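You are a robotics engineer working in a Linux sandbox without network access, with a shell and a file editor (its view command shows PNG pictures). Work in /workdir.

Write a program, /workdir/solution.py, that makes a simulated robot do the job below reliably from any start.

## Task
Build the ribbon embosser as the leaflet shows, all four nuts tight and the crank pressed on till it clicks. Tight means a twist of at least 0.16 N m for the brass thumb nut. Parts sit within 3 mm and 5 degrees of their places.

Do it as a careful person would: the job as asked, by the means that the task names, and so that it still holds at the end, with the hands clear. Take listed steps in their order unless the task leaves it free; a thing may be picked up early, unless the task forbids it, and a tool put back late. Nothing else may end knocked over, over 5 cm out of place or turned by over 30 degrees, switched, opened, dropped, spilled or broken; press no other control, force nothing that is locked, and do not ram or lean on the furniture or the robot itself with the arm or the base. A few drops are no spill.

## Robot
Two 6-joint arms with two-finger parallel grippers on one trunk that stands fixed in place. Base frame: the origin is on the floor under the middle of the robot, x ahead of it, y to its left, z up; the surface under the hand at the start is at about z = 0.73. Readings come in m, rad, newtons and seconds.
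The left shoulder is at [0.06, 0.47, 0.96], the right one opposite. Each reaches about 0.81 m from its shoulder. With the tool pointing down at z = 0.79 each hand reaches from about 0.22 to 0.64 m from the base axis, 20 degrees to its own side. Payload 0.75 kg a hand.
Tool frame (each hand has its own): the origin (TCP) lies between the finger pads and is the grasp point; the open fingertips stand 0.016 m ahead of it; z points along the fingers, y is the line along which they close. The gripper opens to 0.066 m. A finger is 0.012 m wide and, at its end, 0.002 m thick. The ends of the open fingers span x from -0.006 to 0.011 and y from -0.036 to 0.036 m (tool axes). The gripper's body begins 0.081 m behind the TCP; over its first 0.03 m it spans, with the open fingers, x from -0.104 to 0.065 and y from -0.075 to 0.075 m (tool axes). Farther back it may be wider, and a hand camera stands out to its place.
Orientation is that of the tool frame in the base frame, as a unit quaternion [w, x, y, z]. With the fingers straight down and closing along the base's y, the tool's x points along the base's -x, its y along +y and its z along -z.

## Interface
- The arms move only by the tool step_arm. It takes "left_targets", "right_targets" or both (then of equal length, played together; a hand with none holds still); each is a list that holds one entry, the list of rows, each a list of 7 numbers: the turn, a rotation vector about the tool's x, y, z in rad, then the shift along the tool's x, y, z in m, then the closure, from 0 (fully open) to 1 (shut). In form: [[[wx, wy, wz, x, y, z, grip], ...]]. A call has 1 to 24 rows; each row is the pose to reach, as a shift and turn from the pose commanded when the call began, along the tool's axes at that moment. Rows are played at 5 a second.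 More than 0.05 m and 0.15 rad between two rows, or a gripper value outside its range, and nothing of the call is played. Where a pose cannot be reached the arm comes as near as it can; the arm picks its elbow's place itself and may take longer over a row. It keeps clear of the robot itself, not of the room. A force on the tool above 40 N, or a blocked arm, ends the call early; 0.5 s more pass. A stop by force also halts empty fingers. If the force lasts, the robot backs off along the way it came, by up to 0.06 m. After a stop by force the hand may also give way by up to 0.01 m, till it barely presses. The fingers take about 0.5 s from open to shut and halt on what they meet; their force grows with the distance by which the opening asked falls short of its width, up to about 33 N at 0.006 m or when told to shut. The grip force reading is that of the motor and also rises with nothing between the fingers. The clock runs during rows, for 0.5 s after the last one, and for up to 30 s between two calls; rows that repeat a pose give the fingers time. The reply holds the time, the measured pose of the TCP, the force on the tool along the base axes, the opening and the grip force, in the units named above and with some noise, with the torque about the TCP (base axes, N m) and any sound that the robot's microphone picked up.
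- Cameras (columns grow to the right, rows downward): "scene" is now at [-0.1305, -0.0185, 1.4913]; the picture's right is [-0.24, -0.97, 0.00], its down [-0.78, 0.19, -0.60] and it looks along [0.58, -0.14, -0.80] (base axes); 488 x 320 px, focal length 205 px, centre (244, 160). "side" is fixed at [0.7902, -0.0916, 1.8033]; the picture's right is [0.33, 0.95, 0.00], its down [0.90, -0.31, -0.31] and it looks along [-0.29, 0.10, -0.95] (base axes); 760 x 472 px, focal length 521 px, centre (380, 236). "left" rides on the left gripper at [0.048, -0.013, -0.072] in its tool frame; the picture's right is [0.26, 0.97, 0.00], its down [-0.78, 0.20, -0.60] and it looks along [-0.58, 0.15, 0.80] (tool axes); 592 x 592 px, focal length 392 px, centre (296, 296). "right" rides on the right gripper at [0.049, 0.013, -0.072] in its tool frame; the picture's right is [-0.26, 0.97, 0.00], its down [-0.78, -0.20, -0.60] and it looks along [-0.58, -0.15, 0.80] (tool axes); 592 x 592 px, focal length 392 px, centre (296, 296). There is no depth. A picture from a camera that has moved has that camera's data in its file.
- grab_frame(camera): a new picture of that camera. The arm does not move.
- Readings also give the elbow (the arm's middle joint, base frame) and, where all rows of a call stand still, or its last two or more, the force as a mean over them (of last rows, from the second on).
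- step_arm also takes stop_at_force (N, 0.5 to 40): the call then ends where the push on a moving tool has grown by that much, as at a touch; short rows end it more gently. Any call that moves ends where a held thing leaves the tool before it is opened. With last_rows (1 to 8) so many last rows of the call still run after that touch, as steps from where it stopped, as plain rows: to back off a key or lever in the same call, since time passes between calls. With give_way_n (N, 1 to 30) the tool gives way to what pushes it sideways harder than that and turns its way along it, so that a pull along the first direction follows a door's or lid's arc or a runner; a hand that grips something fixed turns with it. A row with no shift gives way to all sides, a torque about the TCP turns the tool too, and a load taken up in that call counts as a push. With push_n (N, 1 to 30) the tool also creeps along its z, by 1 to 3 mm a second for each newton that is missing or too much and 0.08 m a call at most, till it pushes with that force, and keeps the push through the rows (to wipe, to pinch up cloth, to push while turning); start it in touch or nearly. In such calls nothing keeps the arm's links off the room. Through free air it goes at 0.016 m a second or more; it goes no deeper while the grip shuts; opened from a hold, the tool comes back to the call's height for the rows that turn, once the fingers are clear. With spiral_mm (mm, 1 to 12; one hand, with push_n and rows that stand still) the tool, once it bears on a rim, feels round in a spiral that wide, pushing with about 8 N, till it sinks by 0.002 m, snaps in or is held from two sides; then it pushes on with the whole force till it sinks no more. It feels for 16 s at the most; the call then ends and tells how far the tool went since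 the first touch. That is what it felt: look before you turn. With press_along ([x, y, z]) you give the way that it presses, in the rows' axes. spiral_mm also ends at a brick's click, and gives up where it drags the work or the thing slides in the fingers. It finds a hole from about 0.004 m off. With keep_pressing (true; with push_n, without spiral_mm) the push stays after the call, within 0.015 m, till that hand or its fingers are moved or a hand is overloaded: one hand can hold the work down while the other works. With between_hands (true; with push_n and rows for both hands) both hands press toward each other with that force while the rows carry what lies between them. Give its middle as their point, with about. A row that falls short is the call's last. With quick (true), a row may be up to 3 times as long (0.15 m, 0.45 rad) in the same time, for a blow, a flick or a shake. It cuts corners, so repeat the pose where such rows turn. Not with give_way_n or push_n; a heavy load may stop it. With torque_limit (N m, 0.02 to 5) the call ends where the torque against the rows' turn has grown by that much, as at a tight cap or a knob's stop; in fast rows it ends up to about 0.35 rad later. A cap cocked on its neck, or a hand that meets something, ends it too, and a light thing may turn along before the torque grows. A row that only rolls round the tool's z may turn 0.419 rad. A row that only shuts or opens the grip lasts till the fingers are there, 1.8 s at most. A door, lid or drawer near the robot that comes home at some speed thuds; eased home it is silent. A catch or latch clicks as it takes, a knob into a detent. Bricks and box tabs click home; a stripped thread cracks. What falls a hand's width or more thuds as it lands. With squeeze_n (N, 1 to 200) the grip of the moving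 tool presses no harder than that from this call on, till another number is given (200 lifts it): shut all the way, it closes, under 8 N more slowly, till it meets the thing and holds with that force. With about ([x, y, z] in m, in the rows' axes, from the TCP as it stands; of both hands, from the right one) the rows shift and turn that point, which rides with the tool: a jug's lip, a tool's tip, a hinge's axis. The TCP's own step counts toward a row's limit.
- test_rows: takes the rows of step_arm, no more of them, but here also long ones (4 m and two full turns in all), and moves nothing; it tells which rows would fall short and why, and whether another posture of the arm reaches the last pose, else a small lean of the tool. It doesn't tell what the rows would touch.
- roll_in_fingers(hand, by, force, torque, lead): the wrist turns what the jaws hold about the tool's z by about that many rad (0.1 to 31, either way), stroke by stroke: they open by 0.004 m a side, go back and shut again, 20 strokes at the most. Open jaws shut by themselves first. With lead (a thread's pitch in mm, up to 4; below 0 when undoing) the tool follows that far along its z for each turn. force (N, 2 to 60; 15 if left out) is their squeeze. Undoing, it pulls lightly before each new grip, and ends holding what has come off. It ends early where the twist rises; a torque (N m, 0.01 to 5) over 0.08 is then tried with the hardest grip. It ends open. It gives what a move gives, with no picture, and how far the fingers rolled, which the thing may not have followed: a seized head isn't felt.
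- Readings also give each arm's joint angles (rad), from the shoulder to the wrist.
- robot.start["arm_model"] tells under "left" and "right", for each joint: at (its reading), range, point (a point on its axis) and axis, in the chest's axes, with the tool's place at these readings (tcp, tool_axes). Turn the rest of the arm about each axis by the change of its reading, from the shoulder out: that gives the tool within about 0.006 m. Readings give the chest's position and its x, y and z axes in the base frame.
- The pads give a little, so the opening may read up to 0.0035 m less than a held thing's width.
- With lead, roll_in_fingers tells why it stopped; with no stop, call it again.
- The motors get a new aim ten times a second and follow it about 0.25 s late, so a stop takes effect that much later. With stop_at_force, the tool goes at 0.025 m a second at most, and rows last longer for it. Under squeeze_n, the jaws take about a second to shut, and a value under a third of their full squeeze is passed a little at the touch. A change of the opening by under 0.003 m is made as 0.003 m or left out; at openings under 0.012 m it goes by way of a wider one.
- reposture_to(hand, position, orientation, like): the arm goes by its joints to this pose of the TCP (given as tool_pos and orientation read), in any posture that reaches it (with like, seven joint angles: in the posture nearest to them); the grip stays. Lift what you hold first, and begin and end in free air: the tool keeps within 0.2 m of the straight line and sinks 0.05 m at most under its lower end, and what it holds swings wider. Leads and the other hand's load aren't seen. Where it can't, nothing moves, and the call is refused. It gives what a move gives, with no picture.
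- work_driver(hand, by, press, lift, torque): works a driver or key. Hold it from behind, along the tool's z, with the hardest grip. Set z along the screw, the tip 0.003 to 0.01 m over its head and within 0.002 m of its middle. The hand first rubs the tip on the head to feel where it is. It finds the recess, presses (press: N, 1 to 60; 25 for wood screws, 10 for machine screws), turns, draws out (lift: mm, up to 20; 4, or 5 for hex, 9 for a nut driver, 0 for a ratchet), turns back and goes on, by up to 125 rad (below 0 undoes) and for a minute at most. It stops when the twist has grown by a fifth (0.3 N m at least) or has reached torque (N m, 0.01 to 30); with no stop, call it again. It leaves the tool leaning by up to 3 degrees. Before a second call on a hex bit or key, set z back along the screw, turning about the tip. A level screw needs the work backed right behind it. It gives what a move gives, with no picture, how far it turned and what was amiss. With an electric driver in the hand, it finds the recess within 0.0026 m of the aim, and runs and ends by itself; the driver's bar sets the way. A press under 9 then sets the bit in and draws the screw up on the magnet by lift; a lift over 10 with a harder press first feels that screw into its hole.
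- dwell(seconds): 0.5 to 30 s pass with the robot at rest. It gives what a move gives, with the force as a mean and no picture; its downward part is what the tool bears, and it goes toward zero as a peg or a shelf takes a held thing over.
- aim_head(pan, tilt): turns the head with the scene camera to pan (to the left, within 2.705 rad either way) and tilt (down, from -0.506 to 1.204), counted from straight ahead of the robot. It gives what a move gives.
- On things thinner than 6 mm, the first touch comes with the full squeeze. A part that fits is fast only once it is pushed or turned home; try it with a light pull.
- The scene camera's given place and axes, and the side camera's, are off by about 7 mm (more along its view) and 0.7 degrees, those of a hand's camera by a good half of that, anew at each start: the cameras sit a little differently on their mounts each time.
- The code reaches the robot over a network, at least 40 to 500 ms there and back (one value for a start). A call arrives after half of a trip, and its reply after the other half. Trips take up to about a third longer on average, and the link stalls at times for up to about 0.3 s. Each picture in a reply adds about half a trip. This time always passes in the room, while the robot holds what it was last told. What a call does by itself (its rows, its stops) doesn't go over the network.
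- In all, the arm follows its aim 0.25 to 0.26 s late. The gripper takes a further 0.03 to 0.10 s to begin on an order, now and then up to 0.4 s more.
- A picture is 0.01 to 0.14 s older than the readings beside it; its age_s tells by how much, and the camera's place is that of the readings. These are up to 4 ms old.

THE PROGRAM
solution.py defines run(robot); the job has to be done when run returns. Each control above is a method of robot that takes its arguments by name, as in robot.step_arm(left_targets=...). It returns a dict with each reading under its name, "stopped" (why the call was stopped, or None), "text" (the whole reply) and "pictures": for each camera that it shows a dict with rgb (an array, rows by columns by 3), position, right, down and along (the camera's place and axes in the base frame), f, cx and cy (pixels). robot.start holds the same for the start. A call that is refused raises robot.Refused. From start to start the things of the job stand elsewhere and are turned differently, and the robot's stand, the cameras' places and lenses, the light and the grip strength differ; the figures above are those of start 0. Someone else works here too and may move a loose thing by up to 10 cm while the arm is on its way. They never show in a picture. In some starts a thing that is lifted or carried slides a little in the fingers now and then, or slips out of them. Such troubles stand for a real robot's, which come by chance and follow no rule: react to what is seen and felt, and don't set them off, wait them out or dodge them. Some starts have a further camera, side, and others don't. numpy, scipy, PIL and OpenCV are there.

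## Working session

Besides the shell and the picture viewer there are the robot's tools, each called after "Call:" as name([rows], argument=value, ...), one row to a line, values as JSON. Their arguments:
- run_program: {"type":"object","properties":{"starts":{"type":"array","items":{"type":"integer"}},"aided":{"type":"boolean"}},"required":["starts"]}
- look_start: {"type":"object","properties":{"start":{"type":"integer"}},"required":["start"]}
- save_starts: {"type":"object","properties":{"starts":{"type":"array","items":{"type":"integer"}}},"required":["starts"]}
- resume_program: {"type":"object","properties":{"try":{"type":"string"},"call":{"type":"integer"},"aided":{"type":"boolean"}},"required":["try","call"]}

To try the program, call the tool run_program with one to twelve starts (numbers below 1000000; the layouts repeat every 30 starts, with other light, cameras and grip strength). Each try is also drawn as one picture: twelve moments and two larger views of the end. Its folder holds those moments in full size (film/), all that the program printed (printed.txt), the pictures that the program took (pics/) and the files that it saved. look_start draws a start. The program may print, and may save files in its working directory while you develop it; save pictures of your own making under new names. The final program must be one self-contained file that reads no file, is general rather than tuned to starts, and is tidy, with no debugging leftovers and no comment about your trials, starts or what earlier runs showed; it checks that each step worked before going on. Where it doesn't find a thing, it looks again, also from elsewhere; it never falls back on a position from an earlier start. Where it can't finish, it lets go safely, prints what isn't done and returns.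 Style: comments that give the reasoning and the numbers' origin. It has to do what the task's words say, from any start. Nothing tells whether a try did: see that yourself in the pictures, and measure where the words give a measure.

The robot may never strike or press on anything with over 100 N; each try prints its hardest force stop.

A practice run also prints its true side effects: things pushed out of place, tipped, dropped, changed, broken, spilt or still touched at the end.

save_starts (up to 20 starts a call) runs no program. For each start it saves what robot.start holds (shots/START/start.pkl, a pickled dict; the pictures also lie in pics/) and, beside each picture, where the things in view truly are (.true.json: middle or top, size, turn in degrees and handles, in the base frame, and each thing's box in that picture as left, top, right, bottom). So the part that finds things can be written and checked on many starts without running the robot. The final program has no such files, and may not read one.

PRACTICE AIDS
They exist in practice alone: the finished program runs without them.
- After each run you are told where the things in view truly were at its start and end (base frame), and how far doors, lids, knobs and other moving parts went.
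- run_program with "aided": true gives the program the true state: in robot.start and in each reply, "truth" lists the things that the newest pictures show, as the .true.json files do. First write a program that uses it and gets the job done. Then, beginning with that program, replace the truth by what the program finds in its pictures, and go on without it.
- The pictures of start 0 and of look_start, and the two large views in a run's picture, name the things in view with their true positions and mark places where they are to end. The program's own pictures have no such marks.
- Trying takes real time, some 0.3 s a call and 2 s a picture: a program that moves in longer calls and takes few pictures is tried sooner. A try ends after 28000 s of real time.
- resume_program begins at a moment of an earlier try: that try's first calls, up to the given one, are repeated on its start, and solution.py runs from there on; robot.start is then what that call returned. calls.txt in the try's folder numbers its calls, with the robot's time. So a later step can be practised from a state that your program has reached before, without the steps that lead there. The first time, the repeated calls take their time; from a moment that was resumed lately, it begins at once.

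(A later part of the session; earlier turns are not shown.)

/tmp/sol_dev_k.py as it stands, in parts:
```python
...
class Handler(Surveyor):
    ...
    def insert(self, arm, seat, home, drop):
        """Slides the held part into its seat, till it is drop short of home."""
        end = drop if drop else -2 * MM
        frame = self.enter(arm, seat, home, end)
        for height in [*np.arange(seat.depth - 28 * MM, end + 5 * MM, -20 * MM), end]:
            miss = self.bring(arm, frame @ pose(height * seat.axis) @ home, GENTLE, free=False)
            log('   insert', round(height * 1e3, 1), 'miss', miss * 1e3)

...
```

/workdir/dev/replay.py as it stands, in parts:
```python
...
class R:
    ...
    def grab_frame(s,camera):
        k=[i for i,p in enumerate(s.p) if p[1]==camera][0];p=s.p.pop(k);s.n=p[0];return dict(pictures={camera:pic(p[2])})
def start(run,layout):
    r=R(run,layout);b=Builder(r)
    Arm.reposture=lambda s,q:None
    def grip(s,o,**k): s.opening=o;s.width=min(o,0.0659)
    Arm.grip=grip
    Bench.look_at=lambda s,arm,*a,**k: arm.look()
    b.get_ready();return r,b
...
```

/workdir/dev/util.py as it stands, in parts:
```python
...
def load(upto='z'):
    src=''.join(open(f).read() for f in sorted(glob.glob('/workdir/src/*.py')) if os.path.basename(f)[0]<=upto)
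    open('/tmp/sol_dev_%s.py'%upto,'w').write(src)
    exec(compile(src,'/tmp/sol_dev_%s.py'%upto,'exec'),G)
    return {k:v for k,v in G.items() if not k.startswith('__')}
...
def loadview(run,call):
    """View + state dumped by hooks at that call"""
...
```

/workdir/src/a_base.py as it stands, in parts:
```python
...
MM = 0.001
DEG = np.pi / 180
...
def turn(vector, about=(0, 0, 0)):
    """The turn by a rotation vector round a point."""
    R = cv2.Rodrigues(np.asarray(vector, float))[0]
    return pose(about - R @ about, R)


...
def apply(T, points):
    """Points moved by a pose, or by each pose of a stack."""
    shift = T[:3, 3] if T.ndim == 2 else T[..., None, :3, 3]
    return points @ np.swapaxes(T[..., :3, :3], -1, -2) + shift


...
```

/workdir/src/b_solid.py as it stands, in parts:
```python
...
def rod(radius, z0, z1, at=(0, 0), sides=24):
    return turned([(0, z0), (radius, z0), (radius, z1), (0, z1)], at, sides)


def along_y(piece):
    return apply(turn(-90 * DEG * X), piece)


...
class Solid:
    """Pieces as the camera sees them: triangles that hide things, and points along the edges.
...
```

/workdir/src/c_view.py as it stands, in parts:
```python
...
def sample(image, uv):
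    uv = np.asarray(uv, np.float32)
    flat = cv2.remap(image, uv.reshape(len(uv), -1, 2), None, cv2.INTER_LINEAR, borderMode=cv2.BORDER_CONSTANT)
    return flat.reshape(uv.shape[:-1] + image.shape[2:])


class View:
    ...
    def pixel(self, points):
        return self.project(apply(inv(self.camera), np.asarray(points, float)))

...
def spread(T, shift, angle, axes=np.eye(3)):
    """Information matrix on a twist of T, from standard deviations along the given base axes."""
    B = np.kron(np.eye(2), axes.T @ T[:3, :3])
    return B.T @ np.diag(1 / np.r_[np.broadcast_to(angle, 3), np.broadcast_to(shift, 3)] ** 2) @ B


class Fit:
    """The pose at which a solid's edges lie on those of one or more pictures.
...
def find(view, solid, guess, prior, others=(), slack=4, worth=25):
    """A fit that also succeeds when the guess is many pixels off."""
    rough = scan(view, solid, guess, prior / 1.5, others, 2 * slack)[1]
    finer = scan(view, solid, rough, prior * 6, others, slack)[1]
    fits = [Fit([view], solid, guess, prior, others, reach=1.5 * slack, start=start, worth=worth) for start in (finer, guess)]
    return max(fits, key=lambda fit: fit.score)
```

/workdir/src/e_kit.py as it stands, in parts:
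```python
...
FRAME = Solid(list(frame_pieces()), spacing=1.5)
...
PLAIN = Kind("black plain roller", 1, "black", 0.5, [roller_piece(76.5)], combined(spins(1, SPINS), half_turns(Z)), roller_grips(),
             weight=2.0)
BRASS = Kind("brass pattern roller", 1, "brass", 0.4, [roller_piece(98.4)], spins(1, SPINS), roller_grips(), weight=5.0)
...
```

```bash
cd /workdir; cat src/a_base.py src/c_view.py
```

```text
"""Builds the ribbon embosser as its leaflet shows.

The readings put the hands some degrees off, so each arm first calibrates itself and its camera on
the embosser's frame. The hand cameras then find the parts, by fitting the edges of their known
shapes to the pictures. Each part is fetched, set down and gripped anew if need be, felt into its
seat and looked at there. Whatever goes wrong raises Trouble, after which the robot empties its
hands, looks again and tries anew.

Lengths are in m and angles in rad, unless a comment says mm or degrees.
"""

import contextlib
import copy
import itertools

import cv2
import numpy as np
from scipy.linalg import block_diag
from scipy.optimize import least_squares
from scipy.spatial import ConvexHull, cKDTree
from scipy.spatial.distance import cdist
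from scipy.spatial.transform import Rotation

MM = 0.001
DEG = np.pi / 180
X, Y, Z = np.eye(3)


# ---------------------------------------------------------------- poses (4 x 4 matrices)

def pose(position=(0, 0, 0), axes=None):
    T = np.eye(4)
    T[:3, 3] = position
    if axes is not None:
        T[:3, :3] = axes
    return T


def turn(vector, about=(0, 0, 0)):
    """The turn by a rotation vector round a point."""
    R = cv2.Rodrigues(np.asarray(vector, float))[0]
    return pose(about - R @ about, R)


def spins(axis, angles):
    """A stack of turns round the x, y or z axis (0, 1 or 2)."""
    i, j = (axis + 1) % 3, (axis + 2) % 3
    T = np.tile(np.eye(4), np.shape(angles) + (1, 1))
    T[..., i, i] = T[..., j, j] = np.cos(angles)
    T[..., j, i] = np.sin(angles)
    T[..., i, j] = -T[..., j, i]
    return T


def inv(T):
    return pose(-T[:3, :3].T @ T[:3, 3], T[:3, :3].T)


def apply(T, points):
    """Points moved by a pose, or by each pose of a stack."""
    shift = T[:3, 3] if T.ndim == 2 else T[..., None, :3, 3]
    return points @ np.swapaxes(T[..., :3, :3], -1, -2) + shift


def to_twist(T):
    """Rotation vector and shift, in the order that step_arm's rows have them."""
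    return np.r_[Rotation.from_matrix(T[:3, :3]).as_rotvec(), T[:3, 3]]


def from_twist(v):
    return pose(v[3:]) @ turn(v[:3])


def between(A, B, share):
    return A @ from_twist(to_twist(inv(A) @ B) * share)


def apart(A, B):
    """Distance and angle between two poses."""
    v = to_twist(inv(A) @ B)
    return np.linalg.norm(v[3:]), np.linalg.norm(v[:3])


def unit(v):
    return v / np.maximum(np.linalg.norm(v, axis=-1, keepdims=True), 1e-12)


def swing(a, b):
    """The rotation vector of the shortest turn that takes direction a to direction b."""
    axis = np.cross(a, b) + 1e-9 * np.cross(a, np.roll(a, 1))       # any axis will do for opposites
    return unit(axis) * np.arctan2(np.linalg.norm(axis), np.dot(a, b))


def nearest_rotation(M):
    u, _, vt = np.linalg.svd(M)
    return u @ vt


# ---------------------------------------------------------------- pictures

def sample(image, uv):
    uv = np.asarray(uv, np.float32)
    flat = cv2.remap(image, uv.reshape(len(uv), -1, 2), None, cv2.INTER_LINEAR, borderMode=cv2.BORDER_CONSTANT)
    return flat.reshape(uv.shape[:-1] + image.shape[2:])


class View:
    """A picture, its camera's pose, and what is known to block the sight."""

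    def __init__(self, picture):
        self.rgb = np.asarray(picture["rgb"], np.float32)
        self.f = float(picture["f"])
        self.centre = np.array([picture["cx"], picture["cy"]]) - 0.5       # in pixel indices
        axes = np.array([picture[k] for k in ("right", "down", "along")], float).T
        self.given = pose(picture["position"], nearest_rotation(axes))
        self.camera = self.given
        self.free = np.ones(self.rgb.shape[:2], np.float32)
        smooth = cv2.GaussianBlur(self.rgb, (0, 0), 0.8)
        self.dx, self.dy = (cv2.Scharr(smooth, -1, i, 1 - i) / 32 for i in (1, 0))
        # Most of a picture is plain, so the lower gradients tell its grain.
        self.grain = max(0.15, np.percentile(np.linalg.norm(self.dx[::3, ::3], axis=2), 40))
        self.edge_maps = {}

    def cut_out(self, points):
        """The part of the picture round some points, to be kept without the rest."""
        uv = self.pixel(points)
        (u0, v0), (u1, v1) = (np.maximum(corner, 0).astype(int) for corner in (uv.min(0) - 25, uv.max(0) + 25))
        part = copy.copy(self)
        part.rgb, part.dx, part.dy, part.free = (a[v0:v1, u0:u1].copy() for a in (self.rgb, self.dx, self.dy, self.free))
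        part.centre, part.edge_maps = self.centre - [u0, v0], {}
        return part

    def project(self, points):
        """Pixels of points given in the camera's frame."""
        return points[..., :2] / np.maximum(points[..., 2:], 1e-3) * self.f + self.centre

    def pixel(self, points):
        return self.project(apply(inv(self.camera), np.asarray(points, float)))

    def on_level(self, uv, z):
        """Where the rays through these pixels meet the level plane at height z."""
        uv = np.asarray(uv, float)
        rays = np.concatenate([(uv - self.centre) / self.f, np.ones(uv.shape[:-1] + (1,))], -1)
        rays = rays @ self.camera[:3, :3].T
        return self.camera[:3, 3] + rays * (z - self.camera[2, 3]) / np.minimum(rays[..., 2:], -1e-3)

    def cover(self, solid, T):
        """The mask of the pixels that a solid covers."""
        triangles = apply(inv(self.camera) @ T, solid.triangles)
        mask = np.zeros(self.free.shape, np.uint8)
        for corners in self.project(triangles[(triangles[..., 2] > 2 * MM).all(1)]):
            cv2.fillConvexPoly(mask, (corners * 8).round().astype(np.int32), 1, shift=3)
        return mask

    def edges(self, solid, T, others=(), pitch=3.0):
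        """A solid's visible edge points and their tangents, in its own frame, some pitch pixels apart."""
        M = inv(self.camera) @ T
        index = solid.outline(inv(M)[:3, 3])
        p = apply(M, solid.points[index])
        uv = self.project(p)
        keep = (p[:, 2] > 10 * MM) & np.all((uv > 4) & (uv < np.array(self.free.shape[::-1]) - 5), 1)
        if not keep.any():
            return np.zeros((0, 3)), np.zeros((0, 3))
        keep &= sample(self.free, uv) > 0.99
        # Thin out evenly: a point is kept with the share of the pitch that it stands for.
        t = solid.tangents[index] @ M[:3, :3].T
        length = np.linalg.norm(self.project(p + t * solid.spacing) - uv, axis=1)
        keep &= np.diff(np.floor(np.cumsum(np.minimum(length / pitch, 1) * keep)), prepend=0) > 0
        index, p = index[keep], p[keep]
        for other, place in ((solid, T), *others):
            keep = ~hidden(p, apply(inv(self.camera) @ place, other.triangles))
            index, p = index[keep], p[keep]
        return solid.points[index], solid.tangents[index]

    def edge_map(self, slack):
        """For each of eight directions, how much more edge runs that way than others within slack pixels."""
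        if slack not in self.edge_maps:
            xx, yy, xy = (cv2.blur(cv2.transform(a * b, np.ones((1, 3))), (3, 3))
                          for a, b in ((self.dx, self.dx), (self.dy, self.dy), (self.dx, self.dy)))
            size = np.sqrt(np.hypot(xx - yy, 2 * xy))
            clear = np.maximum(size - self.grain, 0) * (size > 0.8 * cv2.dilate(size, np.ones((3, 3)))) * self.free
            strength = clear / (clear + 4 * self.grain)
            cos, sin = ((xx - yy) / (size ** 2 + 1e-6), 2 * xy / (size ** 2 + 1e-6))
            wide = np.ones((2 * (slack // 2) + 1,) * 2)
            maps = np.array([cv2.GaussianBlur(cv2.dilate(
                strength * np.maximum(2.5 * (cos * float(np.cos(a)) + sin * float(np.sin(a))) - 1.5, 0), wide),
                (0, 0), slack / 2) for a in np.arange(8) * np.pi / 4])
            maps -= maps.mean(0)
            maps[:, [0, -1]] = maps[:, :, [0, -1]] = 0
            self.edge_maps[slack] = maps
        return self.edge_maps[slack]

    def edge_peaks(self, uv, normal, reach):
        """Offsets along the normals at which the picture has edges, and their strengths (0 to 1)."""
        steps = np.arange(-reach - 1, reach + 2)
        tangent = normal @ [[0, 1], [-1, 0]]
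        at = (uv[:, None, None] + steps[:, None, None] * normal[:, None, None]
              + np.array([-1.5, 0, 1.5])[:, None] * tangent[:, None, None])
        dx, dy = sample(self.dx, at).mean(2), sample(self.dy, at).mean(2)
        across, along = (np.linalg.norm(dx * d[:, 0, None, None] + dy * d[:, 1, None, None], axis=2)
                         for d in (normal, tangent))
        before, here, after = across[:, :-2], across[:, 1:-1], across[:, 2:]
        peak = (here >= before) & (here > after) & (sample(self.free, at[:, 1:-1, 1]) > 0.5)
        offset = steps[1:-1] + peak * 0.5 * (after - before) / np.maximum(2 * here - before - after, 1e-6)
        clear = np.maximum(here - 2 * along[:, 1:-1] - self.grain, 0) * peak
        return offset, clear / (clear + 3 * self.grain)


class Match:
    """The edges that a picture offers round the outline of a solid at a guessed pose."""

    def __init__(self, view, solid, T, others, reach, pitch=3.0):
        self.view = view
        self.points, self.tangents = view.edges(solid, T, others, pitch)
        if len(self.points):
            M = inv(view.camera) @ T
            self.uv = view.project(apply(M, self.points))
            ahead = view.project(apply(M, self.points + self.tangents * 0.1 * MM))
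            self.normal = unit(ahead - self.uv) @ [[0, -1], [1, 0]]
            self.offsets, self.strengths = view.edge_peaks(self.uv, self.normal, int(np.ceil(reach)))

    def pull(self, T, aside, blur):
        """Each point's offset to the edges within about blur pixels, the trust in it, and the
        offset's derivatives by a twist of the solid and by the camera's being aside."""
        M = inv(self.view.camera) @ T
        p = apply(M, self.points) + [*aside, 0]
        gap = self.offsets - ((self.view.project(p) - self.uv) * self.normal).sum(1)[:, None]
        w = self.strengths * np.exp(-0.5 * (gap / blur) ** 2)
        total = w.sum(1)
        slope = np.c_[self.normal, -(self.normal * p[:, :2]).sum(1) / p[:, 2]] * self.view.f / p[:, 2:]
        own = slope @ M[:3, :3]
        return ((w * gap).sum(1) / np.maximum(total, 1e-9), total / (total + 0.15),
                np.c_[np.cross(self.points, own), own], slope[:, :2])


def spread(T, shift, angle, axes=np.eye(3)):
    """Information matrix on a twist of T, from standard deviations along the given base axes."""
    B = np.kron(np.eye(2), axes.T @ T[:3, :3])
    return B.T @ np.diag(1 / np.r_[np.broadcast_to(angle, 3), np.broadcast_to(shift, 3)] ** 2) @ B


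class Fit:
    """The pose at which a solid's edges lie on those of one or more pictures.

    It is drawn to the guess by the prior. The pictures' edges attract from reach pixels away at
    first, and from ever nearer. score is the share of the outline that ends up on an edge, and
    weakest is that share for the direction that does worst.
    Neighbouring points share their errors, so all together count as no more than worth points
    that are each a pixel unsure.
    """

    def __init__(self, views, solid, guess, prior, others=(), reach=8.0, start=None, pitch=3.0, worth=25):
        T = guess if start is None else start
        self.score, self.weakest, self.count, self.information = 0.0, 0.0, 0, prior
        blur, asides = reach / 2, np.zeros((len(views), 2))
        firmness = 1 / (1.2 * MM if len(views) > 1 else 1e-6) ** 2      # by so much two pictures disagree
        while True:
            matches = {k: Match(v, solid, T, others, 2.5 * blur + 1 + 3 * (len(views) > 1), pitch) for k, v in enumerate(views)}
            seeing = [k for k, match in matches.items() if len(match.points)]
            if not seeing:
                break
            for _ in range(5):
                gap, trust, J, beside = zip(*(matches[k].pull(T, asides[k], blur) for k in seeing))
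                gap, trust, J = np.concatenate(gap), np.concatenate(trust), np.c_[np.concatenate(J), block_diag(*beside)]
                w = trust / max(1.0, blur / 2) ** 2 / (1 + len(trust) / (worth * len(seeing)))
                information = block_diag(prior, firmness * np.eye(2 * len(seeing))) + (J.T * w) @ J
                back = np.r_[prior @ to_twist(inv(guess) @ T), firmness * asides[seeing].ravel()]
                step = np.linalg.solve(information, J.T @ (w * gap) - back)
                T, self.information = T @ from_twist(step[:6]), information[:6, :6]
                asides[seeing] += step[6:].reshape(-1, 2)
            if blur <= 0.8:
                hits = trust * np.exp(-gap ** 2) / 0.85
                normals = np.concatenate([matches[k].normal for k in seeing])
                shares = np.linalg.solve(normals.T @ normals + 1e-3 * np.eye(2), (normals.T * hits) @ normals)
                self.score, self.weakest, self.count = hits.mean(), np.linalg.eigvals(shares).real.min(), len(hits)
                break
            blur = max(0.8, blur / 1.8)
        self.pose = T


DRAWS = np.random.default_rng(0).normal(size=(4000, 6)).astype(np.float32)


def scan(view, solid, guess, prior, others=(), slack=4, draws=2000):
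    """Of random poses round a guess, the one whose outline meets most edges: (merit, pose)."""
    points, tangents = view.edges(solid, guess, others, pitch=slack + 1)
    if len(points) < 10:
        return 0.0, guess
    keep = np.linspace(0, len(points) - 1, min(len(points), 200)).astype(int)
    points, tangents = points[keep], tangents[keep]
    M = inv(view.camera) @ guess
    p = apply(M, points)
    uv = view.project(p)
    way = view.project(apply(M, points + tangents * 0.1 * MM)) - uv
    direction = np.round(np.arctan2(way[:, 0], -way[:, 1]) * 8 / np.pi).astype(np.int32) % 8
    twists = DRAWS[:draws] @ np.linalg.cholesky(np.linalg.inv(prior)).T.astype(np.float32)
    maps = view.edge_map(slack)
    index = direction
    for k, size in ((1, maps.shape[1]), (0, maps.shape[2])):       # pixels move linearly with small twists
        slope = (M[k, :3] - p[:, k, None] / p[:, 2:] * M[2, :3]) * view.f / p[:, 2:]
        moved = twists @ np.c_[np.cross(points, slope), slope].T.astype(np.float32) + (uv[:, k] + 0.5).astype(np.float32)
        index = index * size + np.clip(moved, 0, size - 1).astype(np.int32)
    merit = maps.take(index).mean(1)
    return float(merit.max()), guess @ from_twist(twists[merit.argmax()].astype(float))


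def find(view, solid, guess, prior, others=(), slack=4, worth=25):
    """A fit that also succeeds when the guess is many pixels off."""
    rough = scan(view, solid, guess, prior / 1.5, others, 2 * slack)[1]
    finer = scan(view, solid, rough, prior * 6, others, slack)[1]
    fits = [Fit([view], solid, guess, prior, others, reach=1.5 * slack, start=start, worth=worth) for start in (finer, guess)]
    return max(fits, key=lambda fit: fit.score)
```

```bash
cd /workdir; cat > dev/tail_p.py <<'EOF'
def run(robot):
    print([k for k in robot.start], robot.start.get('text'))
    for c in ('right','left','scene','side'):
        try: robot.grab_frame(camera=c)
        except Exception as e: print(e)
EOF
cp dev/tail_p.py solution.py; ls -d runs/0[34]* | while read d; do echo "$d $(ls $d | grep -c state_job)"; done | awk '$2>10' | tr '\n' ';'
```

```text
runs/031_start300 19;runs/031_start302 19;runs/031_start305 19;runs/031_start306 19;runs/031_start313 19;runs/031_start317 19;runs/031_start320 18;runs/031_start326 19;runs/034_start330 17;runs/034_start352 19;
```

Call:
resume_program(try="046_start452", call=1187, aided=true)

```text
start 452: the program ran to its end; ended at 2475 s after 4 calls; force stops 0; side effects: em crank is still touched; picture: runs/047_start452/film.png
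truly, at the start (base frame, m): white lower bearing middle [0.364, 0.317, 0.746], turned -75.0 degrees; black middle bearing middle [0.302, 0.292, 0.756], turned 118.0 degrees; blue upper bearing middle [0.304, 0.218, 0.752], turned 18.0 degrees; red buffer spring middle [0.545, 0.308, 0.749], turned -65.0 degrees; bridge bar middle [0.328, -0.303, 0.744], turned 148.0 degrees; feed table middle [0.597, -0.155, 0.764], turned -90.0 degrees; white lower bearing middle [0.409, 0.036, 0.746], turned 140.0 degrees; black middle bearing middle [0.352, 0.266, 0.756], turned 54.0 degrees; blue upper bearing middle [0.651, 0.266, 0.752], turned -35.0 degrees; red buffer spring middle [0.413, 0.269, 0.749], turned 81.0 degrees; bridge bar middle [0.371, -0.157, 0.744], turned 21.0 degrees; feed table middle [0.69, -0.365, 0.755], turned -10.0 degrees; black plain roller middle [0.501, 0.212, 0.756], turned 0.0 degrees; brass pattern roller middle [0.586, 0.201, 0.756], turned 0.0 degrees; brass thumb nut middle [0.298, -0.213, 0.745], turned 2.0 degrees; brass thumb nut middle [0.411, -0.239, 0.745], turned -95.0 degrees
truly, at the end (base frame, m): white lower bearing middle [0.506, -0.063, 0.772], turned 89.0 degrees; blue upper bearing middle [0.508, 0.062, 0.826], turned -91.0 degrees; bridge bar middle [0.507, -0.062, 0.853], turned -91.0 degrees; feed table middle [0.553, -0.002, 0.776], turned -90.0 degrees; black middle bearing middle [0.507, -0.063, 0.796], turned 89.0 degrees; blue upper bearing middle [0.506, -0.062, 0.826], turned 90.0 degrees; bridge bar middle [0.509, 0.06, 0.853], turned 89.0 degrees; feed table middle [0.461, -0.001, 0.776], turned -91.0 degrees; black plain roller middle [0.507, 0.0, 0.778], turned -1.0 degrees; brass pattern roller middle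 [0.507, 0.01, 0.812], turned -1.0 degrees; brass thumb nut middle [0.532, 0.061, 0.865], turned -109.0 degrees; brass thumb nut middle [0.531, -0.063, 0.865], turned 116.0 degrees; brass thumb nut middle [0.483, -0.063, 0.865], turned -86.0 degrees; brass thumb nut middle [0.484, 0.061, 0.865], turned 79.0 degrees; embosser crank middle [0.529, -0.108, 0.813], turned 0.0 degrees; embosser frame middle [0.507, -0.001, 0.805], turned -91.0 degrees
['stopped', 'text', 'clock', 'left_tool_pos', 'left_orientation', 'left_contact_force', 'left_wrist_torque', 'left_gripper_width', 'left_finger_force', 'left_joint angles', 'left_elbow', 'right_tool_pos', 'right_orientation', 'right_contact_force', 'right_wrist_torque', 'right_gripper_width', 'right_finger_force', 'right_joint angles', 'right_elbow', "right joints allow a turn about the tool's z of", 'chest position', 'chest axes', 'head pan, tilt', 'truth', 'pictures', 'arm_model'] clock: 2473.8
left_tool_pos: [0.2991, 0.4726, 1.0294]
left_orientation: [-0.028, 0.059, 0.997, 0.029]
left_contact_force: [2.6, 0.6, 0.1]
left_wrist_torque: [-0.03, -0.05, 0.02]
left_gripper_width: 0.0661
left_finger_force: 0.0
left_joint angles: [0.038, -0.354, 0.0, 2.037, -0.058, 1.515, -0.079]
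left_elbow: [0.0121, 0.472, 1.2619]
right_tool_pos: [0.5512, -0.1266, 0.8309]
right_orientation: [-0.123, 0.702, 0.692, 0.114]
right_contact_force: [-14.4, -7.9, -0.5]
right_wrist_torque: [0.17, -0.12, -0.07]
right_gripper_width: 0.0205
right_finger_force: 25.8
right_joint angles: [0.513, 0.922, 0.0, 0.899, 0.323, 1.178, 1.995]
right_elbow: [0.2999, -0.3349, 1.0939]
right joints allow a turn about the tool's z of: [1.047, -5.061]
chest position: [-0.0001, 0.0001, 0.9601]
chest axes: [[1.0, 0.0, 0.0], [0.0, 1.0, 0.0], [0.0, 0.0, 1.0]]
head pan, tilt: [0.002, 0.902]
```

```bash
cd /workdir; cp /tmp/solution_045.py solution.py; cp /tmp/solution_045.py dev/solution_045.py; d=$(ls -d runs/047*); echo $d; ls $d $d/pics | tail -30; ls $d/pics | wc -l
```

```text
runs/047_start452
runs/047_start452:
calls.txt
film
film.png
pics
printed.txt
solution.py

runs/047_start452/pics:
1257_right.json
1257_right.png
1258_left.json
1258_left.png
1259_scene.json
1259_scene.png
1260_side.json
1260_side.png
8
```

```bash
cd /workdir; ls -la --time-style=full-iso runs/047_start452 | head; python3 - <<'EOF'
import cv2,numpy as np
d='runs/047_start452/pics/'
a=cv2.imread(d+'1257_right.png');s=cv2.imread(d+'1260_side.png');c=cv2.imread(d+'1259_scene.png')
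s=cv2.resize(s[130:330,300:540],None,fx=2.96,fy=2.96,interpolation=cv2.INTER_CUBIC)
cv2.imwrite('/tmp/a.png',(255*(np.hstack([a,s[:592]])/255)**.7).astype('uint8'))
EOF
```

```text
total 1144
drwxr-xr-x  4 agent agent    4096 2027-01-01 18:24:15.442990464 +0000 .
drwxr-xr-x 93 agent agent    4096 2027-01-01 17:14:31.094813975 +0000 ..
-rw-r--r--  1 agent agent   26203 1970-01-01 00:00:00.000000000 +0000 calls.txt
drwxr-xr-x  2 agent agent    4096 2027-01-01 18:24:15.418990463 +0000 film
-rw-r--r--  1 agent agent 1114576 1970-01-01 00:00:00.000000000 +0000 film.png
drwxr-xr-x  2 agent agent    4096 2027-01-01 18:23:22.372457901 +0000 pics
-rw-r--r--  1 agent agent    1357 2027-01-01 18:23:19.250988094 +0000 printed.txt
-rw-r--r--  1 agent agent     203 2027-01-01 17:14:31.101312427 +0000 solution.py
```

View /tmp/a.png

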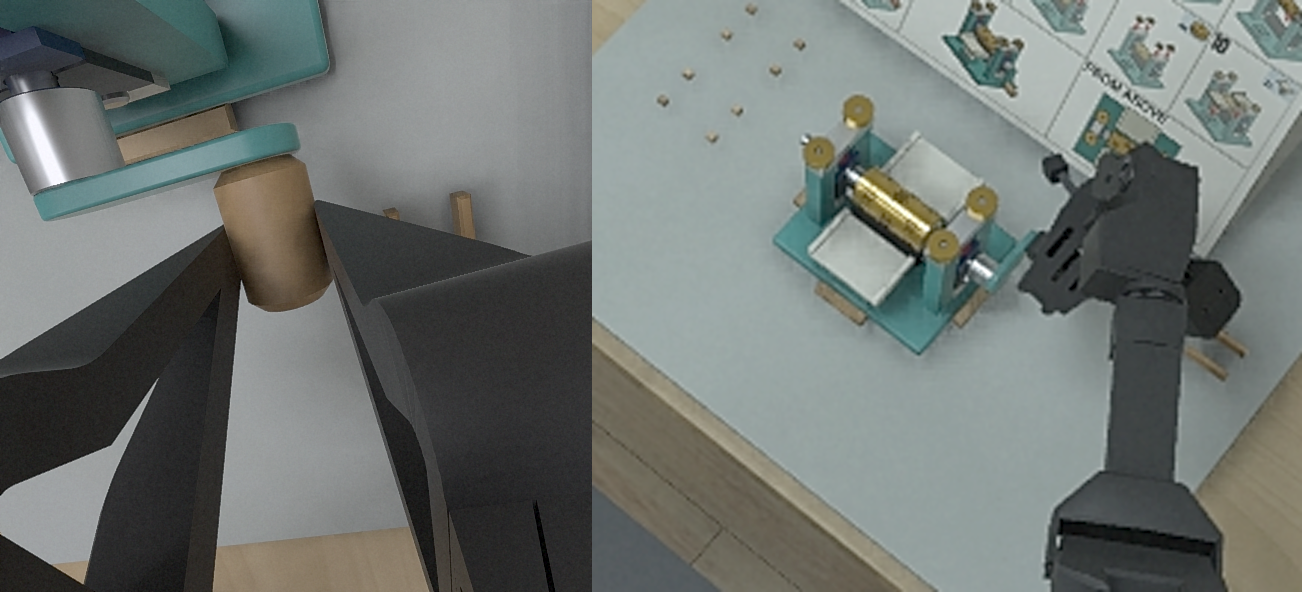

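```bash
cd /workdir; export OMP_NUM_THREADS=1; for d in runs/0[234]*; do n=$(ls $d | grep -c "^view"); [ $n -gt 20 ] && echo -n "$(basename $d):$n "; done; echo; cat src/b_solid.py | sed -n 1,146p; grep -h "brass pattern" shots/*/pics/000_scene.true.json | head -0; python3 - <<'EOF'
import json,glob
for f in sorted(glob.glob('/workdir/shots/*/pics/*scene.true.json'))[:40]:
    t=json.load(open(f));t=t if isinstance(t,list) else t.get('things',t)
    print([(x['name'][:5],x['centre'][:2],x['yaw']) for x in t if 'roller' in x['name']])
EOF
```

```text
020_start24:23 021_start24:21 023_start103:28 023_start137:30 023_start170:32 023_start206:31 023_start238:32 023_start249:30 023_start35:31 023_start66:31 026_start24:41 027_start24:56 030_start24:127 031_start300:303 031_start302:218 031_start305:212 031_start306:221 031_start313:215 031_start317:228 031_start320:248 031_start322:171 031_start326:213 031_start327:132 034_start330:213 034_start352:240 034_start357:102 036_start357:25 041_start330:31 043_start361:59 043_start40:33 043_start53:34 


# ---------------------------------------------------------------- solids
# A piece is a closed surface: an array of triangles in mm, anticlockwise from outside.

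def skin(rings, closed=False):
    """Triangles between successive rings of points."""
    a = np.asarray(rings, float)
    b = np.roll(a, -1, 0)
    if not closed:
        a, b = a[:-1], b[:-1]
    a2, b2 = np.roll(a, -1, 1), np.roll(b, -1, 1)
    return np.concatenate([np.stack([a, a2, b2], -2), np.stack([a, b2, b], -2)]).reshape(-1, 3, 3)


def loft(rings):
    """A body through a row of convex cross-sections, with flat ends."""
    rings = np.asarray(rings, float)
    ends = [np.broadcast_to(r.mean(0), r.shape) for r in (rings[0], rings[-1])]
    return skin([ends[0], *rings, ends[1]])


def block(half_x, half_y, z0, z1, at=(0, 0), bevel=0.0):
    """An upright box, its top edges bevelled if asked."""
    levels = [(z0, 0), (z1 - bevel, 0), (z1, bevel)] if bevel else [(z0, 0), (z1, 0)]
    return loft([[(at[0] + i * (half_x - b), at[1] + j * (half_y - b), z)
                  for i, j in ((1, 1), (-1, 1), (-1, -1), (1, -1))] for z, b in levels])


def slab(xs, lows, highs, y0, y1):
    """A profile, given by its lower and upper outline over x, drawn out along y."""
    return loft([[(x, y0, lo), (x, y1, lo), (x, y1, hi), (x, y0, hi)]
                 for x, lo, hi in np.broadcast(xs, lows, highs)])


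def turned(profile, at=(0, 0), sides=24):
    """A body turned round z from its (radius, z) outline, taken anticlockwise."""
    a = np.arange(sides) * 2 * np.pi / sides
    grow = 2 / (1 + np.cos(np.pi / sides))      # the polygon straddles the circle
    return skin([np.c_[at[0] + grow * r * np.cos(a), at[1] + grow * r * np.sin(a), np.full(sides, z)]
                 for r, z in profile], closed=profile[0][0] > 0)


def rod(radius, z0, z1, at=(0, 0), sides=24):
    return turned([(0, z0), (radius, z0), (radius, z1), (0, z1)], at, sides)


def along_y(piece):
    return apply(turn(-90 * DEG * X), piece)


def inside(triangles, points):
    """Which points lie within the closed surfaces, by the solid angle that these subtend."""
    total = np.zeros(len(points))
    for k in range(0, len(triangles), 64):
        a, b, c = unit(triangles[None, k:k + 64] - points[:, None, None]).transpose(2, 0, 1, 3)
        total += np.arctan2((a * np.cross(b, c)).sum(-1), 1 + (a * b + b * c + c * a).sum(-1)).sum(1)
    return total > np.pi


class Solid:
    """Pieces as the camera sees them: triangles that hide things, and points along the edges.

    Holes are pieces turned inside out that only lend their edges.
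    """

    def __init__(self, pieces, holes=(), spacing=1.0):
        pieces = [self._proper(p) for p in pieces]
        self.triangles = np.concatenate(pieces) * MM
        samples = []
        for k, piece in enumerate(pieces):
            s = self._edge_samples(piece, spacing)
            for other in pieces[:k] + pieces[k + 1:]:
                s = s[~self._swallowed(s, other)]
            samples.append(s)
        for hole in holes:
            s = self._edge_samples(self._proper(hole), spacing)
            samples.append(s[(s[:, 2] * s[:, 3]).sum(1) < 0.5])
        s = np.concatenate(samples)
        self.points, self.tangents, self.face_a, self.face_b = s[:, 0] * MM, s[:, 1], s[:, 2], s[:, 3]
        self.sharp = (self.face_a * self.face_b).sum(1) < np.cos(35 * DEG)
        self.spacing = spacing * MM
        self.corners = np.unique(self.triangles.reshape(-1, 3).round(6), axis=0)
        self.corners = self.corners[ConvexHull(self.corners).vertices]

    @staticmethod
    def _proper(piece):
        area = np.linalg.norm(np.cross(piece[:, 1] - piece[:, 0], piece[:, 2] - piece[:, 0]), axis=1)
        piece = piece[area > 1e-6]
        return piece if np.linalg.det(piece).sum() > 0 else piece[:, ::-1]

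    @staticmethod
    def _edge_samples(piece, spacing):
        """Rows of (point, tangent, one face's normal, the other's) wherever the surface bends."""
        normals = unit(np.cross(piece[:, 1] - piece[:, 0], piece[:, 2] - piece[:, 0]))
        faces, rows = {}, []
        for corners, normal in zip(piece.round(4).tolist(), normals):
            for a, b in zip(corners, corners[1:] + corners[:1]):
                faces.setdefault(tuple(sorted((tuple(a), tuple(b)))), []).append(normal)
        for (a, b), pair in faces.items():
            if len(pair) == 2 and pair[0] @ pair[1] < 0.999:
                a, way = np.array(a), np.subtract(b, a)
                n = max(1, round(np.linalg.norm(way) / spacing))
                row = np.tile([a, unit(way), *pair], (n, 1, 1))
                row[:, 0] += np.outer((np.arange(n) + 0.5) / n, way)
                rows.append(row)
        return np.concatenate(rows)

    @staticmethod
    def _swallowed(samples, other):
        """Edge points that lie within another piece, or flush with its surface."""
        p, a, b = samples[:, 0], samples[:, 2] * 0.02, samples[:, 3] * 0.02
        near = np.all((p > other.min((0, 1)) - 0.1) & (p < other.max((0, 1)) + 0.1), 1)
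        beside_a, beside_b, beyond = (inside(other, q[near]) for q in (p + a - b, p + b - a, p + a + b))
        near[near] = np.where(beyond, beside_a & beside_b, beside_a != beside_b)
        return near

    @staticmethod
    def joined(members):
        """One solid made of several, each given with its pose."""
        whole = copy.copy(members[0][0])
        for name in ("triangles", "points", "corners"):
            setattr(whole, name, np.concatenate([apply(T, getattr(s, name)) for s, T in members]))
        for name in ("tangents", "face_a", "face_b"):
            setattr(whole, name, np.concatenate([getattr(s, name) @ T[:3, :3].T for s, T in members]))
        whole.sharp = np.concatenate([s.sharp for s, _ in members])
        return whole

    def outline(self, eye):
        """Indices of the edge points that make a crease or a silhouette for an eye at that place."""
        ray = unit(eye - self.points)
        a, b = (ray * self.face_a).sum(1), (ray * self.face_b).sum(1)
        return np.flatnonzero((a * b < 0) | (self.sharp & (a > 0) & (b > 0)))


def hidden(points, triangles):
    """Which points are behind a triangle; all in the camera's frame."""
    normals = np.cross(triangles[:, 1] - triangles[:, 0], triangles[:, 2] - triangles[:, 0])
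    offset = (normals * triangles[:, 0]).sum(1)
    front = offset < 0
    triangles, normals, offset = triangles[front], normals[front], offset[front]
    points = (points - 0.4 * MM * unit(points)).astype(np.float32)      # a point doesn't hide itself
    covered = points @ normals.T.astype(np.float32) < offset.astype(np.float32)
    for k in range(3):
        covered &= points @ np.cross(triangles[:, k], triangles[:, k - 2]).T.astype(np.float32) <= 0
    return covered.any(1)
[('black', [0.551, 0.212], 0.0), ('brass', [0.636, 0.201], 0.0)]
[('black', [0.551, 0.112], 0.0), ('brass', [0.636, 0.101], 0.0)]
[('black', [0.551, 0.162], 0.0), ('brass', [0.636, 0.151], 0.0)]
[('black', [0.501, 0.112], 0.0), ('brass', [0.586, 0.101], 0.0)]
[('black', [0.551, 0.112], 0.0), ('brass', [0.636, 0.101], 0.0)]
[('black', [0.551, 0.162], 0.0), ('brass', [0.636, 0.151], 0.0)]
[('black', [0.551, 0.212], 0.0), ('brass', [0.636, 0.201], 0.0)]
[('black', [0.451, 0.162], 0.0), ('brass', [0.536, 0.151], 0.0)]
[('black', [0.501, 0.162], 0.0), ('brass', [0.586, 0.151], 0.0)]
[('black', [0.551, 0.212], 0.0), ('brass', [0.636, 0.201], 0.0)]
[('black', [0.501, 0.162], 0.0), ('brass', [0.586, 0.151], 0.0)]
[('black', [0.501, 0.262], 0.0), ('brass', [0.586, 0.251], 0.0)]
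[('black', [0.501, 0.212], 0.0), ('brass', [0.586, 0.201], 0.0)]
[('black', [0.501, 0.162], 0.0), ('brass', [0.586, 0.151], 0.0)]
[('black', [0.501, 0.212], 0.0), ('brass', [0.586, 0.201], 0.0)]
[('black', [0.551, 0.262], 0.0), ('brass', [0.636, 0.251], 0.0)]
[('black', [0.551, 0.212], 0.0), ('brass', [0.636, 0.201], 0.0)]
[('black', [0.451, 0.162], 0.0), ('brass', [0.536, 0.151], 0.0)]
[('black', [0.551, 0.162], 0.0), ('brass', [0.636, 0.151], 0.0)]
[('black', [0.451, 0.212], 0.0), ('brass', [0.536, 0.201], 0.0)]
[('black', [0.551, 0.062], 0.0), ('brass', [0.636, 0.051], 0.0)]
[('black', [0.551, 0.112], 0.0), ('brass', [0.636, 0.101], 0.0)]
[('black', [0.501, 0.112], 0.0), ('brass', [0.586, 0.101], 0.0)]
[('black', [0.451, 0.112], 0.0), ('brass', [0.536, 0.101], 0.0)]
[('black', [0.451, 0.162], 0.0), ('brass', [0.536, 0.151], 0.0)]
[('black', [0.451, 0.212], 0.0), ('brass', [0.536, 0.201], 0.0)]
[('black', [0.451, 0.212], 0.0), ('brass', [0.536, 0.201], 0.0)]
[('black', [0.501, 0.162], 0.0), ('brass', [0.586, 0.151], 0.0)]
[('black', [0.501, 0.112], 0.0), ('brass', [0.586, 0.101], 0.0)]
[('black', [0.451, 0.162], 0.0), ('brass', [0.536, 0.151], 0.0)]
```

```bash
cd /workdir; export OMP_NUM_THREADS=1; cat > dev/t_end.py <<'EOF'
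import sys;sys.path.insert(0,'/workdir/dev')
from util import *
globals().update(load('z'))
END=Solid([along_y(rod(4.95,-98.4,-79))])
rows=[];tiles=[]
for d in sorted(glob.glob('/workdir/runs/0[234]*')):
    fs=sorted(glob.glob(d+'/view*.pkl'))
    if len(fs)<28: continue
    # true pose: first state that has the brass roller loose
    B=None;seated=[]
    for f in fs[::3]:
        v=pickle.load(open(f,'rb'))
        if 'pic' not in v: break
        bs=[t for t in v['state']['things'] if t['kind']=='BRASS']
        if bs and bs[0]['seat'] is None and len(v['state']['things'])==19 and any(t['seat'] is not None for t in v['state']['things']) : B=bs[0]['pose'];break
        if bs and bs[0]['seat'] is None: B=bs[0]['pose']
    if B is None: continue
    n=0
    for f in fs:
        call=int(f[-8:-4]);view=loadview(d,call)
        if view.frame is None: continue
        bs=[t for t in view.things if t['kind'] is BRASS]
        mode='lying';T=B
        if view.held is not None and view.held[0] is BRASS: mode='held';T=view.held[1]
        elif bs and bs[0]['seat'] is not None:
            mode='seated';T=view.frame@bs[0]['seat'];n+=1
            if n>25: break
        elif bs and np.linalg.norm(bs[0]['pose'][:3,3]-B[:3,3])>0.02: continue
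        if np.linalg.norm(T[:3,3]-view.camera[:3,3])>0.36: continue
        if sample(view.free,view.pixel(apply(T,BRASS.points))).mean()<0.5: continue
        oth=[(FRAME,view.frame)]+[(t['kind'].solid,view.frame@t['seat']) for t in view.things if t['seat'] is not None and t['kind'] is not BRASS]
        f0=find(view,PLAIN.solid,T,spread(T,2*MM,1.5*DEG),oth)
        if f0.score<0.3: continue
        T=f0.pose;r=[]
        for U in (T,T@turn(np.pi*Z)):
            ft=Fit([view],END,U,spread(U,0.5*MM,0.3*DEG),[(PLAIN.solid,U)]+oth,reach=3,pitch=2)
            w=Fit([view],BRASS.solid,U,spread(U,0.5*MM,0.3*DEG),oth,reach=3,pitch=2.5)
            r+=[ft.score,ft.count,w.score]
        print(os.path.basename(d),call,mode,'right %.2f n%d (whole %.2f) | wrong %.2f n%d (whole %.2f)'%tuple(r),'d %.2f'%np.linalg.norm(T[:3,3]-view.camera[:3,3]),flush=True)
EOF
timeout 550 python3 dev/t_end.py > /tmp/end.txt; wc -l /tmp/end.txt; grep lying /tmp/end.txt | head -70
```

```text
391 /tmp/end.txt
031_start300 65 lying right 0.62 n47 (whole 0.57) | wrong 0.09 n39 (whole 0.46) d 0.28
031_start300 69 lying right 0.50 n37 (whole 0.60) | wrong 0.04 n37 (whole 0.54) d 0.30
031_start300 77 lying right 0.00 n0 (whole 0.66) | wrong 0.45 n7 (whole 0.66) d 0.29
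031_start300 92 lying right 0.53 n64 (whole 0.61) | wrong 0.00 n0 (whole 0.58) d 0.27
031_start300 94 lying right 0.53 n64 (whole 0.58) | wrong 0.00 n0 (whole 0.54) d 0.27
031_start300 105 lying right 0.51 n53 (whole 0.58) | wrong 0.00 n0 (whole 0.56) d 0.28
031_start300 153 lying right 0.70 n6 (whole 0.76) | wrong 0.00 n0 (whole 0.79) d 0.18
031_start300 164 lying right 0.01 n11 (whole 0.65) | wrong 0.18 n27 (whole 0.62) d 0.33
031_start300 166 lying right 0.18 n13 (whole 0.57) | wrong 0.16 n27 (whole 0.54) d 0.33
031_start300 177 lying right 0.00 n0 (whole 0.69) | wrong 0.15 n29 (whole 0.63) d 0.32
031_start300 191 lying right 0.30 n61 (whole 0.51) | wrong 0.00 n0 (whole 0.49) d 0.28
031_start300 193 lying right 0.31 n62 (whole 0.52) | wrong 0.00 n0 (whole 0.53) d 0.28
031_start300 255 lying right 0.00 n0 (whole 0.61) | wrong 0.03 n56 (whole 0.54) d 0.15
031_start300 257 lying right 0.00 n0 (whole 0.56) | wrong 0.04 n62 (whole 0.50) d 0.12
031_start302 64 lying right 0.69 n36 (whole 0.61) | wrong 0.03 n41 (whole 0.52) d 0.29
031_start302 68 lying right 0.44 n39 (whole 0.62) | wrong 0.04 n31 (whole 0.54) d 0.35
031_start302 72 lying right 0.37 n45 (whole 0.49) | wrong 0.03 n34 (whole 0.43) d 0.30
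031_start302 77 lying right 0.00 n0 (whole 0.67) | wrong 0.19 n22 (whole 0.57) d 0.36
031_start302 79 lying right 0.00 n0 (whole 0.62) | wrong 0.29 n23 (whole 0.60) d 0.34
031_start302 85 lying right 0.00 n0 (whole 0.84) | wrong 0.24 n23 (whole 0.70) d 0.33
031_start302 87 lying right 0.49 n52 (whole 0.64) | wrong 0.00 n0 (whole 0.63) d 0.28
031_start302 89 lying right 0.43 n53 (whole 0.62) | wrong 0.00 n0 (whole 0.62) d 0.28
031_start302 100 lying right 0.70 n30 (whole 0.62) | wrong 0.00 n0 (whole 0.61) d 0.28
031_start302 154 lying right 0.07 n15 (whole 0.57) | wrong 0.21 n27 (whole 0.54) d 0.33
031_start302 156 lying right 0.02 n16 (whole 0.70) | wrong 0.13 n27 (whole 0.65) d 0.33
031_start302 167 lying right 0.00 n0 (whole 0.69) | wrong 0.06 n5 (whole 0.68) d 0.31
031_start302 180 lying right 0.47 n51 (whole 0.64) | wrong 0.00 n0 (whole 0.65) d 0.29
031_start302 182 lying right 0.35 n51 (whole 0.63) | wrong 0.00 n0 (whole 0.61) d 0.29
031_start302 191 lying right 0.78 n42 (whole 0.67) | wrong 0.00 n0 (whole 0.65) d 0.29
031_start302 193 lying right 0.68 n37 (whole 0.66) | wrong 0.00 n0 (whole 0.61) d 0.32
031_start302 195 lying right 0.73 n40 (whole 0.67) | wrong 0.00 n0 (whole 0.62) d 0.31
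031_start302 234 lying right 0.00 n0 (whole 0.70) | wrong 0.04 n58 (whole 0.62) d 0.14
031_start302 236 lying right 0.00 n0 (whole 0.67) | wrong 0.03 n61 (whole 0.60) d 0.11
031_start305 63 lying right 0.65 n43 (whole 0.48) | wrong 0.03 n41 (whole 0.41) d 0.29
031_start305 67 lying right 0.53 n47 (whole 0.54) | wrong 0.12 n35 (whole 0.46) d 0.29
031_start305 71 lying right 0.51 n40 (whole 0.61) | wrong 0.03 n34 (whole 0.54) d 0.34
031_start305 73 lying right 0.49 n31 (whole 0.56) | wrong 0.01 n37 (whole 0.49) d 0.35
031_start305 75 lying right 0.00 n0 (whole 0.38) | wrong 0.00 n0 (whole 0.38) d 0.27
031_start305 77 lying right 0.00 n0 (whole 0.32) | wrong 0.00 n0 (whole 0.31) d 0.25
031_start305 82 lying right 0.00 n0 (whole 0.75) | wrong 0.00 n0 (whole 0.76) d 0.23
031_start305 100 lying right 0.20 n54 (whole 0.48) | wrong 0.00 n0 (whole 0.49) d 0.28
031_start305 135 lying right 0.74 n35 (whole 0.68) | wrong 0.00 n0 (whole 0.70) d 0.18
031_start305 160 lying right 0.00 n0 (whole 0.73) | wrong 0.19 n31 (whole 0.62) d 0.30
031_start305 229 lying right 0.00 n0 (whole 0.52) | wrong 0.01 n52 (whole 0.47) d 0.14
031_start305 231 lying right 0.00 n0 (whole 0.50) | wrong 0.03 n54 (whole 0.44) d 0.11
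031_start306 62 lying right 0.00 n0 (whole 0.49) | wrong 0.06 n41 (whole 0.45) d 0.28
031_start306 68 lying right 0.26 n42 (whole 0.57) | wrong 0.00 n32 (whole 0.54) d 0.31
031_start306 76 lying right 0.00 n0 (whole 0.53) | wrong 0.00 n0 (whole 0.51) d 0.29
031_start306 87 lying right 0.42 n50 (whole 0.59) | wrong 0.00 n0 (whole 0.58) d 0.28
031_start306 89 lying right 0.53 n62 (whole 0.63) | wrong 0.00 n0 (whole 0.59) d 0.28
031_start306 100 lying right 0.56 n52 (whole 0.62) | wrong 0.00 n0 (whole 0.59) d 0.28
031_start306 174 lying right 0.00 n0 (whole 0.72) | wrong 0.22 n30 (whole 0.62) d 0.31
031_start306 245 lying right 0.00 n0 (whole 0.78) | wrong 0.00 n57 (whole 0.70) d 0.15
031_start306 247 lying right 0.00 n0 (whole 0.76) | wrong 0.04 n60 (whole 0.68) d 0.12
031_start313 61 lying right 0.60 n44 (whole 0.69) | wrong 0.03 n31 (whole 0.60) d 0.34
031_start313 63 lying right 0.52 n47 (whole 0.58) | wrong 0.07 n36 (whole 0.51) d 0.28
031_start313 67 lying right 0.40 n41 (whole 0.63) | wrong 0.01 n35 (whole 0.57) d 0.31
031_start313 69 lying right 0.00 n0 (whole 0.58) | wrong 0.06 n41 (whole 0.51) d 0.30
031_start313 75 lying right 0.00 n0 (whole 0.71) | wrong 0.12 n60 (whole 0.63) d 0.28
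031_start313 90 lying right 0.67 n59 (whole 0.69) | wrong 0.00 n0 (whole 0.62) d 0.28
031_start313 92 lying right 0.61 n60 (whole 0.68) | wrong 0.00 n0 (whole 0.64) d 0.27
031_start313 104 lying right 0.61 n53 (whole 0.64) | wrong 0.00 n0 (whole 0.61) d 0.28
031_start313 107 lying right 0.47 n54 (whole 0.61) | wrong 0.00 n0 (whole 0.58) d 0.22
031_start313 117 lying right 0.00 n0 (whole 0.54) | wrong 0.43 n24 (whole 0.53) d 0.36
031_start313 138 lying right 0.89 n19 (whole 0.64) | wrong 0.00 n0 (whole 0.65) d 0.19
031_start313 190 lying right 0.62 n59 (whole 0.69) | wrong 0.00 n0 (whole 0.67) d 0.27
031_start313 192 lying right 0.44 n60 (whole 0.66) | wrong 0.00 n0 (whole 0.65) d 0.27
031_start313 206 lying right 0.61 n15 (whole 0.70) | wrong 0.20 n42 (whole 0.62) d 0.28
031_start313 208 lying right 0.59 n13 (whole 0.72) | wrong 0.00 n0 (whole 0.69) d 0.25
031_start313 249 lying right 0.00 n0 (whole 0.65) | wrong 0.10 n58 (whole 0.57) d 0.14
```

```bash
cd /workdir; python3 - <<'EOF'
import re,numpy as np
R=[]
for l in open('/tmp/end.txt'):
    m=re.match(r'(\S+) (\d+) (\w+) right (\S+) n(\d+) \(whole (\S+)\) \| wrong (\S+) n(\d+) \(whole (\S+)\) d (\S+)',l)
    R.append((m[1],int(m[2]),m[3],*map(float,m.groups()[3:])))
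for mode in('lying','held','seated'):
  for lo,hi in((30,45),(45,999)):
    a=np.array([r[3] for r in R if r[2]==mode and lo<=r[4]<hi]);b=np.array([r[6] for r in R if r[2]==mode and lo<=r[7]<hi])
    print(mode,lo,'right',len(a),np.sort(a)[:8],'wrong',len(b),np.sort(b)[::-1][:8])
for r in R:
    if r[2]!='lying' and r[0] in('031_start300','031_start305','034_start330') and max(r[4],r[7])>25: print(r)
EOF
```

```text
lying 30 right 74 [0.04 0.17 0.22 0.26 0.27 0.29 0.3  0.31] wrong 65 [0.27 0.22 0.2  0.19 0.15 0.14 0.14 0.14]
lying 45 right 75 [0.12 0.2  0.26 0.27 0.3  0.31 0.31 0.32] wrong 55 [0.2  0.14 0.13 0.12 0.12 0.11 0.1  0.1 ]
held 30 right 0 [] wrong 1 [0.03]
held 45 right 0 [] wrong 37 [0.21 0.17 0.16 0.15 0.12 0.1  0.08 0.07]
seated 30 right 2 [0.68 0.72] wrong 8 [0.23 0.21 0.1  0.1  0.08 0.08 0.04 0.03]
seated 45 right 26 [0.22 0.24 0.25 0.26 0.32 0.34 0.34 0.38] wrong 41 [0.33 0.31 0.3  0.28 0.28 0.28 0.28 0.28]
('031_start300', 262, 'held', 0.0, 0.0, 0.61, 0.04, 61.0, 0.54, 0.1)
('031_start300', 264, 'held', 0.0, 0.0, 0.63, 0.02, 61.0, 0.54, 0.1)
('031_start300', 266, 'held', 0.0, 0.0, 0.66, 0.02, 61.0, 0.58, 0.1)
('031_start300', 299, 'seated', 0.76, 9.0, 0.56, 0.22, 64.0, 0.49, 0.18)
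('031_start300', 301, 'seated', 0.27, 10.0, 0.49, 0.15, 70.0, 0.37, 0.19)
('031_start300', 344, 'seated', 0.49, 56.0, 0.54, 0.0, 0.0, 0.53, 0.18)
('031_start300', 358, 'seated', 0.0, 0.0, 0.64, 0.04, 32.0, 0.55, 0.18)
('031_start300', 360, 'seated', 0.0, 0.0, 0.68, 0.08, 33.0, 0.58, 0.17)
('031_start300', 374, 'seated', 0.0, 0.0, 0.66, 0.28, 64.0, 0.57, 0.19)
('031_start305', 237, 'held', 0.0, 0.0, 0.63, 0.04, 54.0, 0.56, 0.09)
('031_start305', 240, 'held', 0.0, 0.0, 0.56, 0.17, 48.0, 0.49, 0.09)
('031_start305', 242, 'held', 0.0, 0.0, 0.57, 0.21, 49.0, 0.49, 0.09)
('031_start305', 265, 'seated', 0.0, 0.0, 0.47, 0.28, 65.0, 0.4, 0.17)
('031_start305', 267, 'seated', 0.0, 0.0, 0.48, 0.27, 65.0, 0.4, 0.17)
('031_start305', 278, 'seated', 0.0, 0.0, 0.54, 0.17, 56.0, 0.48, 0.18)
('031_start305', 301, 'seated', 0.62, 65.0, 0.54, 0.0, 0.0, 0.51, 0.17)
('031_start305', 318, 'seated', 0.0, 0.0, 0.57, 0.08, 37.0, 0.5, 0.35)
('031_start305', 332, 'seated', 0.0, 0.0, 0.6, 0.33, 65.0, 0.54, 0.18)
('031_start305', 334, 'seated', 0.0, 0.0, 0.63, 0.17, 56.0, 0.55, 0.17)
('031_start305', 343, 'seated', 0.0, 0.0, 0.61, 0.3, 65.0, 0.54, 0.19)
('034_start330', 283, 'held', 0.0, 0.0, 0.6, 0.07, 63.0, 0.52, 0.1)
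('034_start330', 285, 'held', 0.0, 0.0, 0.68, 0.04, 63.0, 0.56, 0.1)
('034_start330', 287, 'held', 0.0, 0.0, 0.71, 0.05, 62.0, 0.59, 0.1)
('034_start330', 316, 'seated', 0.68, 30.0, 0.47, 0.03, 20.0, 0.41, 0.18)
('034_start330', 327, 'seated', 0.63, 25.0, 0.56, 0.26, 63.0, 0.48, 0.19)
('034_start330', 369, 'seated', 0.34, 65.0, 0.57, 0.0, 0.0, 0.56, 0.17)
('034_start330', 383, 'seated', 1.01, 2.0, 0.65, 0.1, 35.0, 0.54, 0.18)
('034_start330', 385, 'seated', 0.0, 0.0, 0.72, 0.03, 30.0, 0.62, 0.17)
('034_start330', 397, 'seated', 0.0, 0.0, 0.64, 0.09, 50.0, 0.52, 0.15)
('034_start330', 406, 'seated', 0.0, 0.0, 0.66, 0.08, 50.0, 0.54, 0.15)
```

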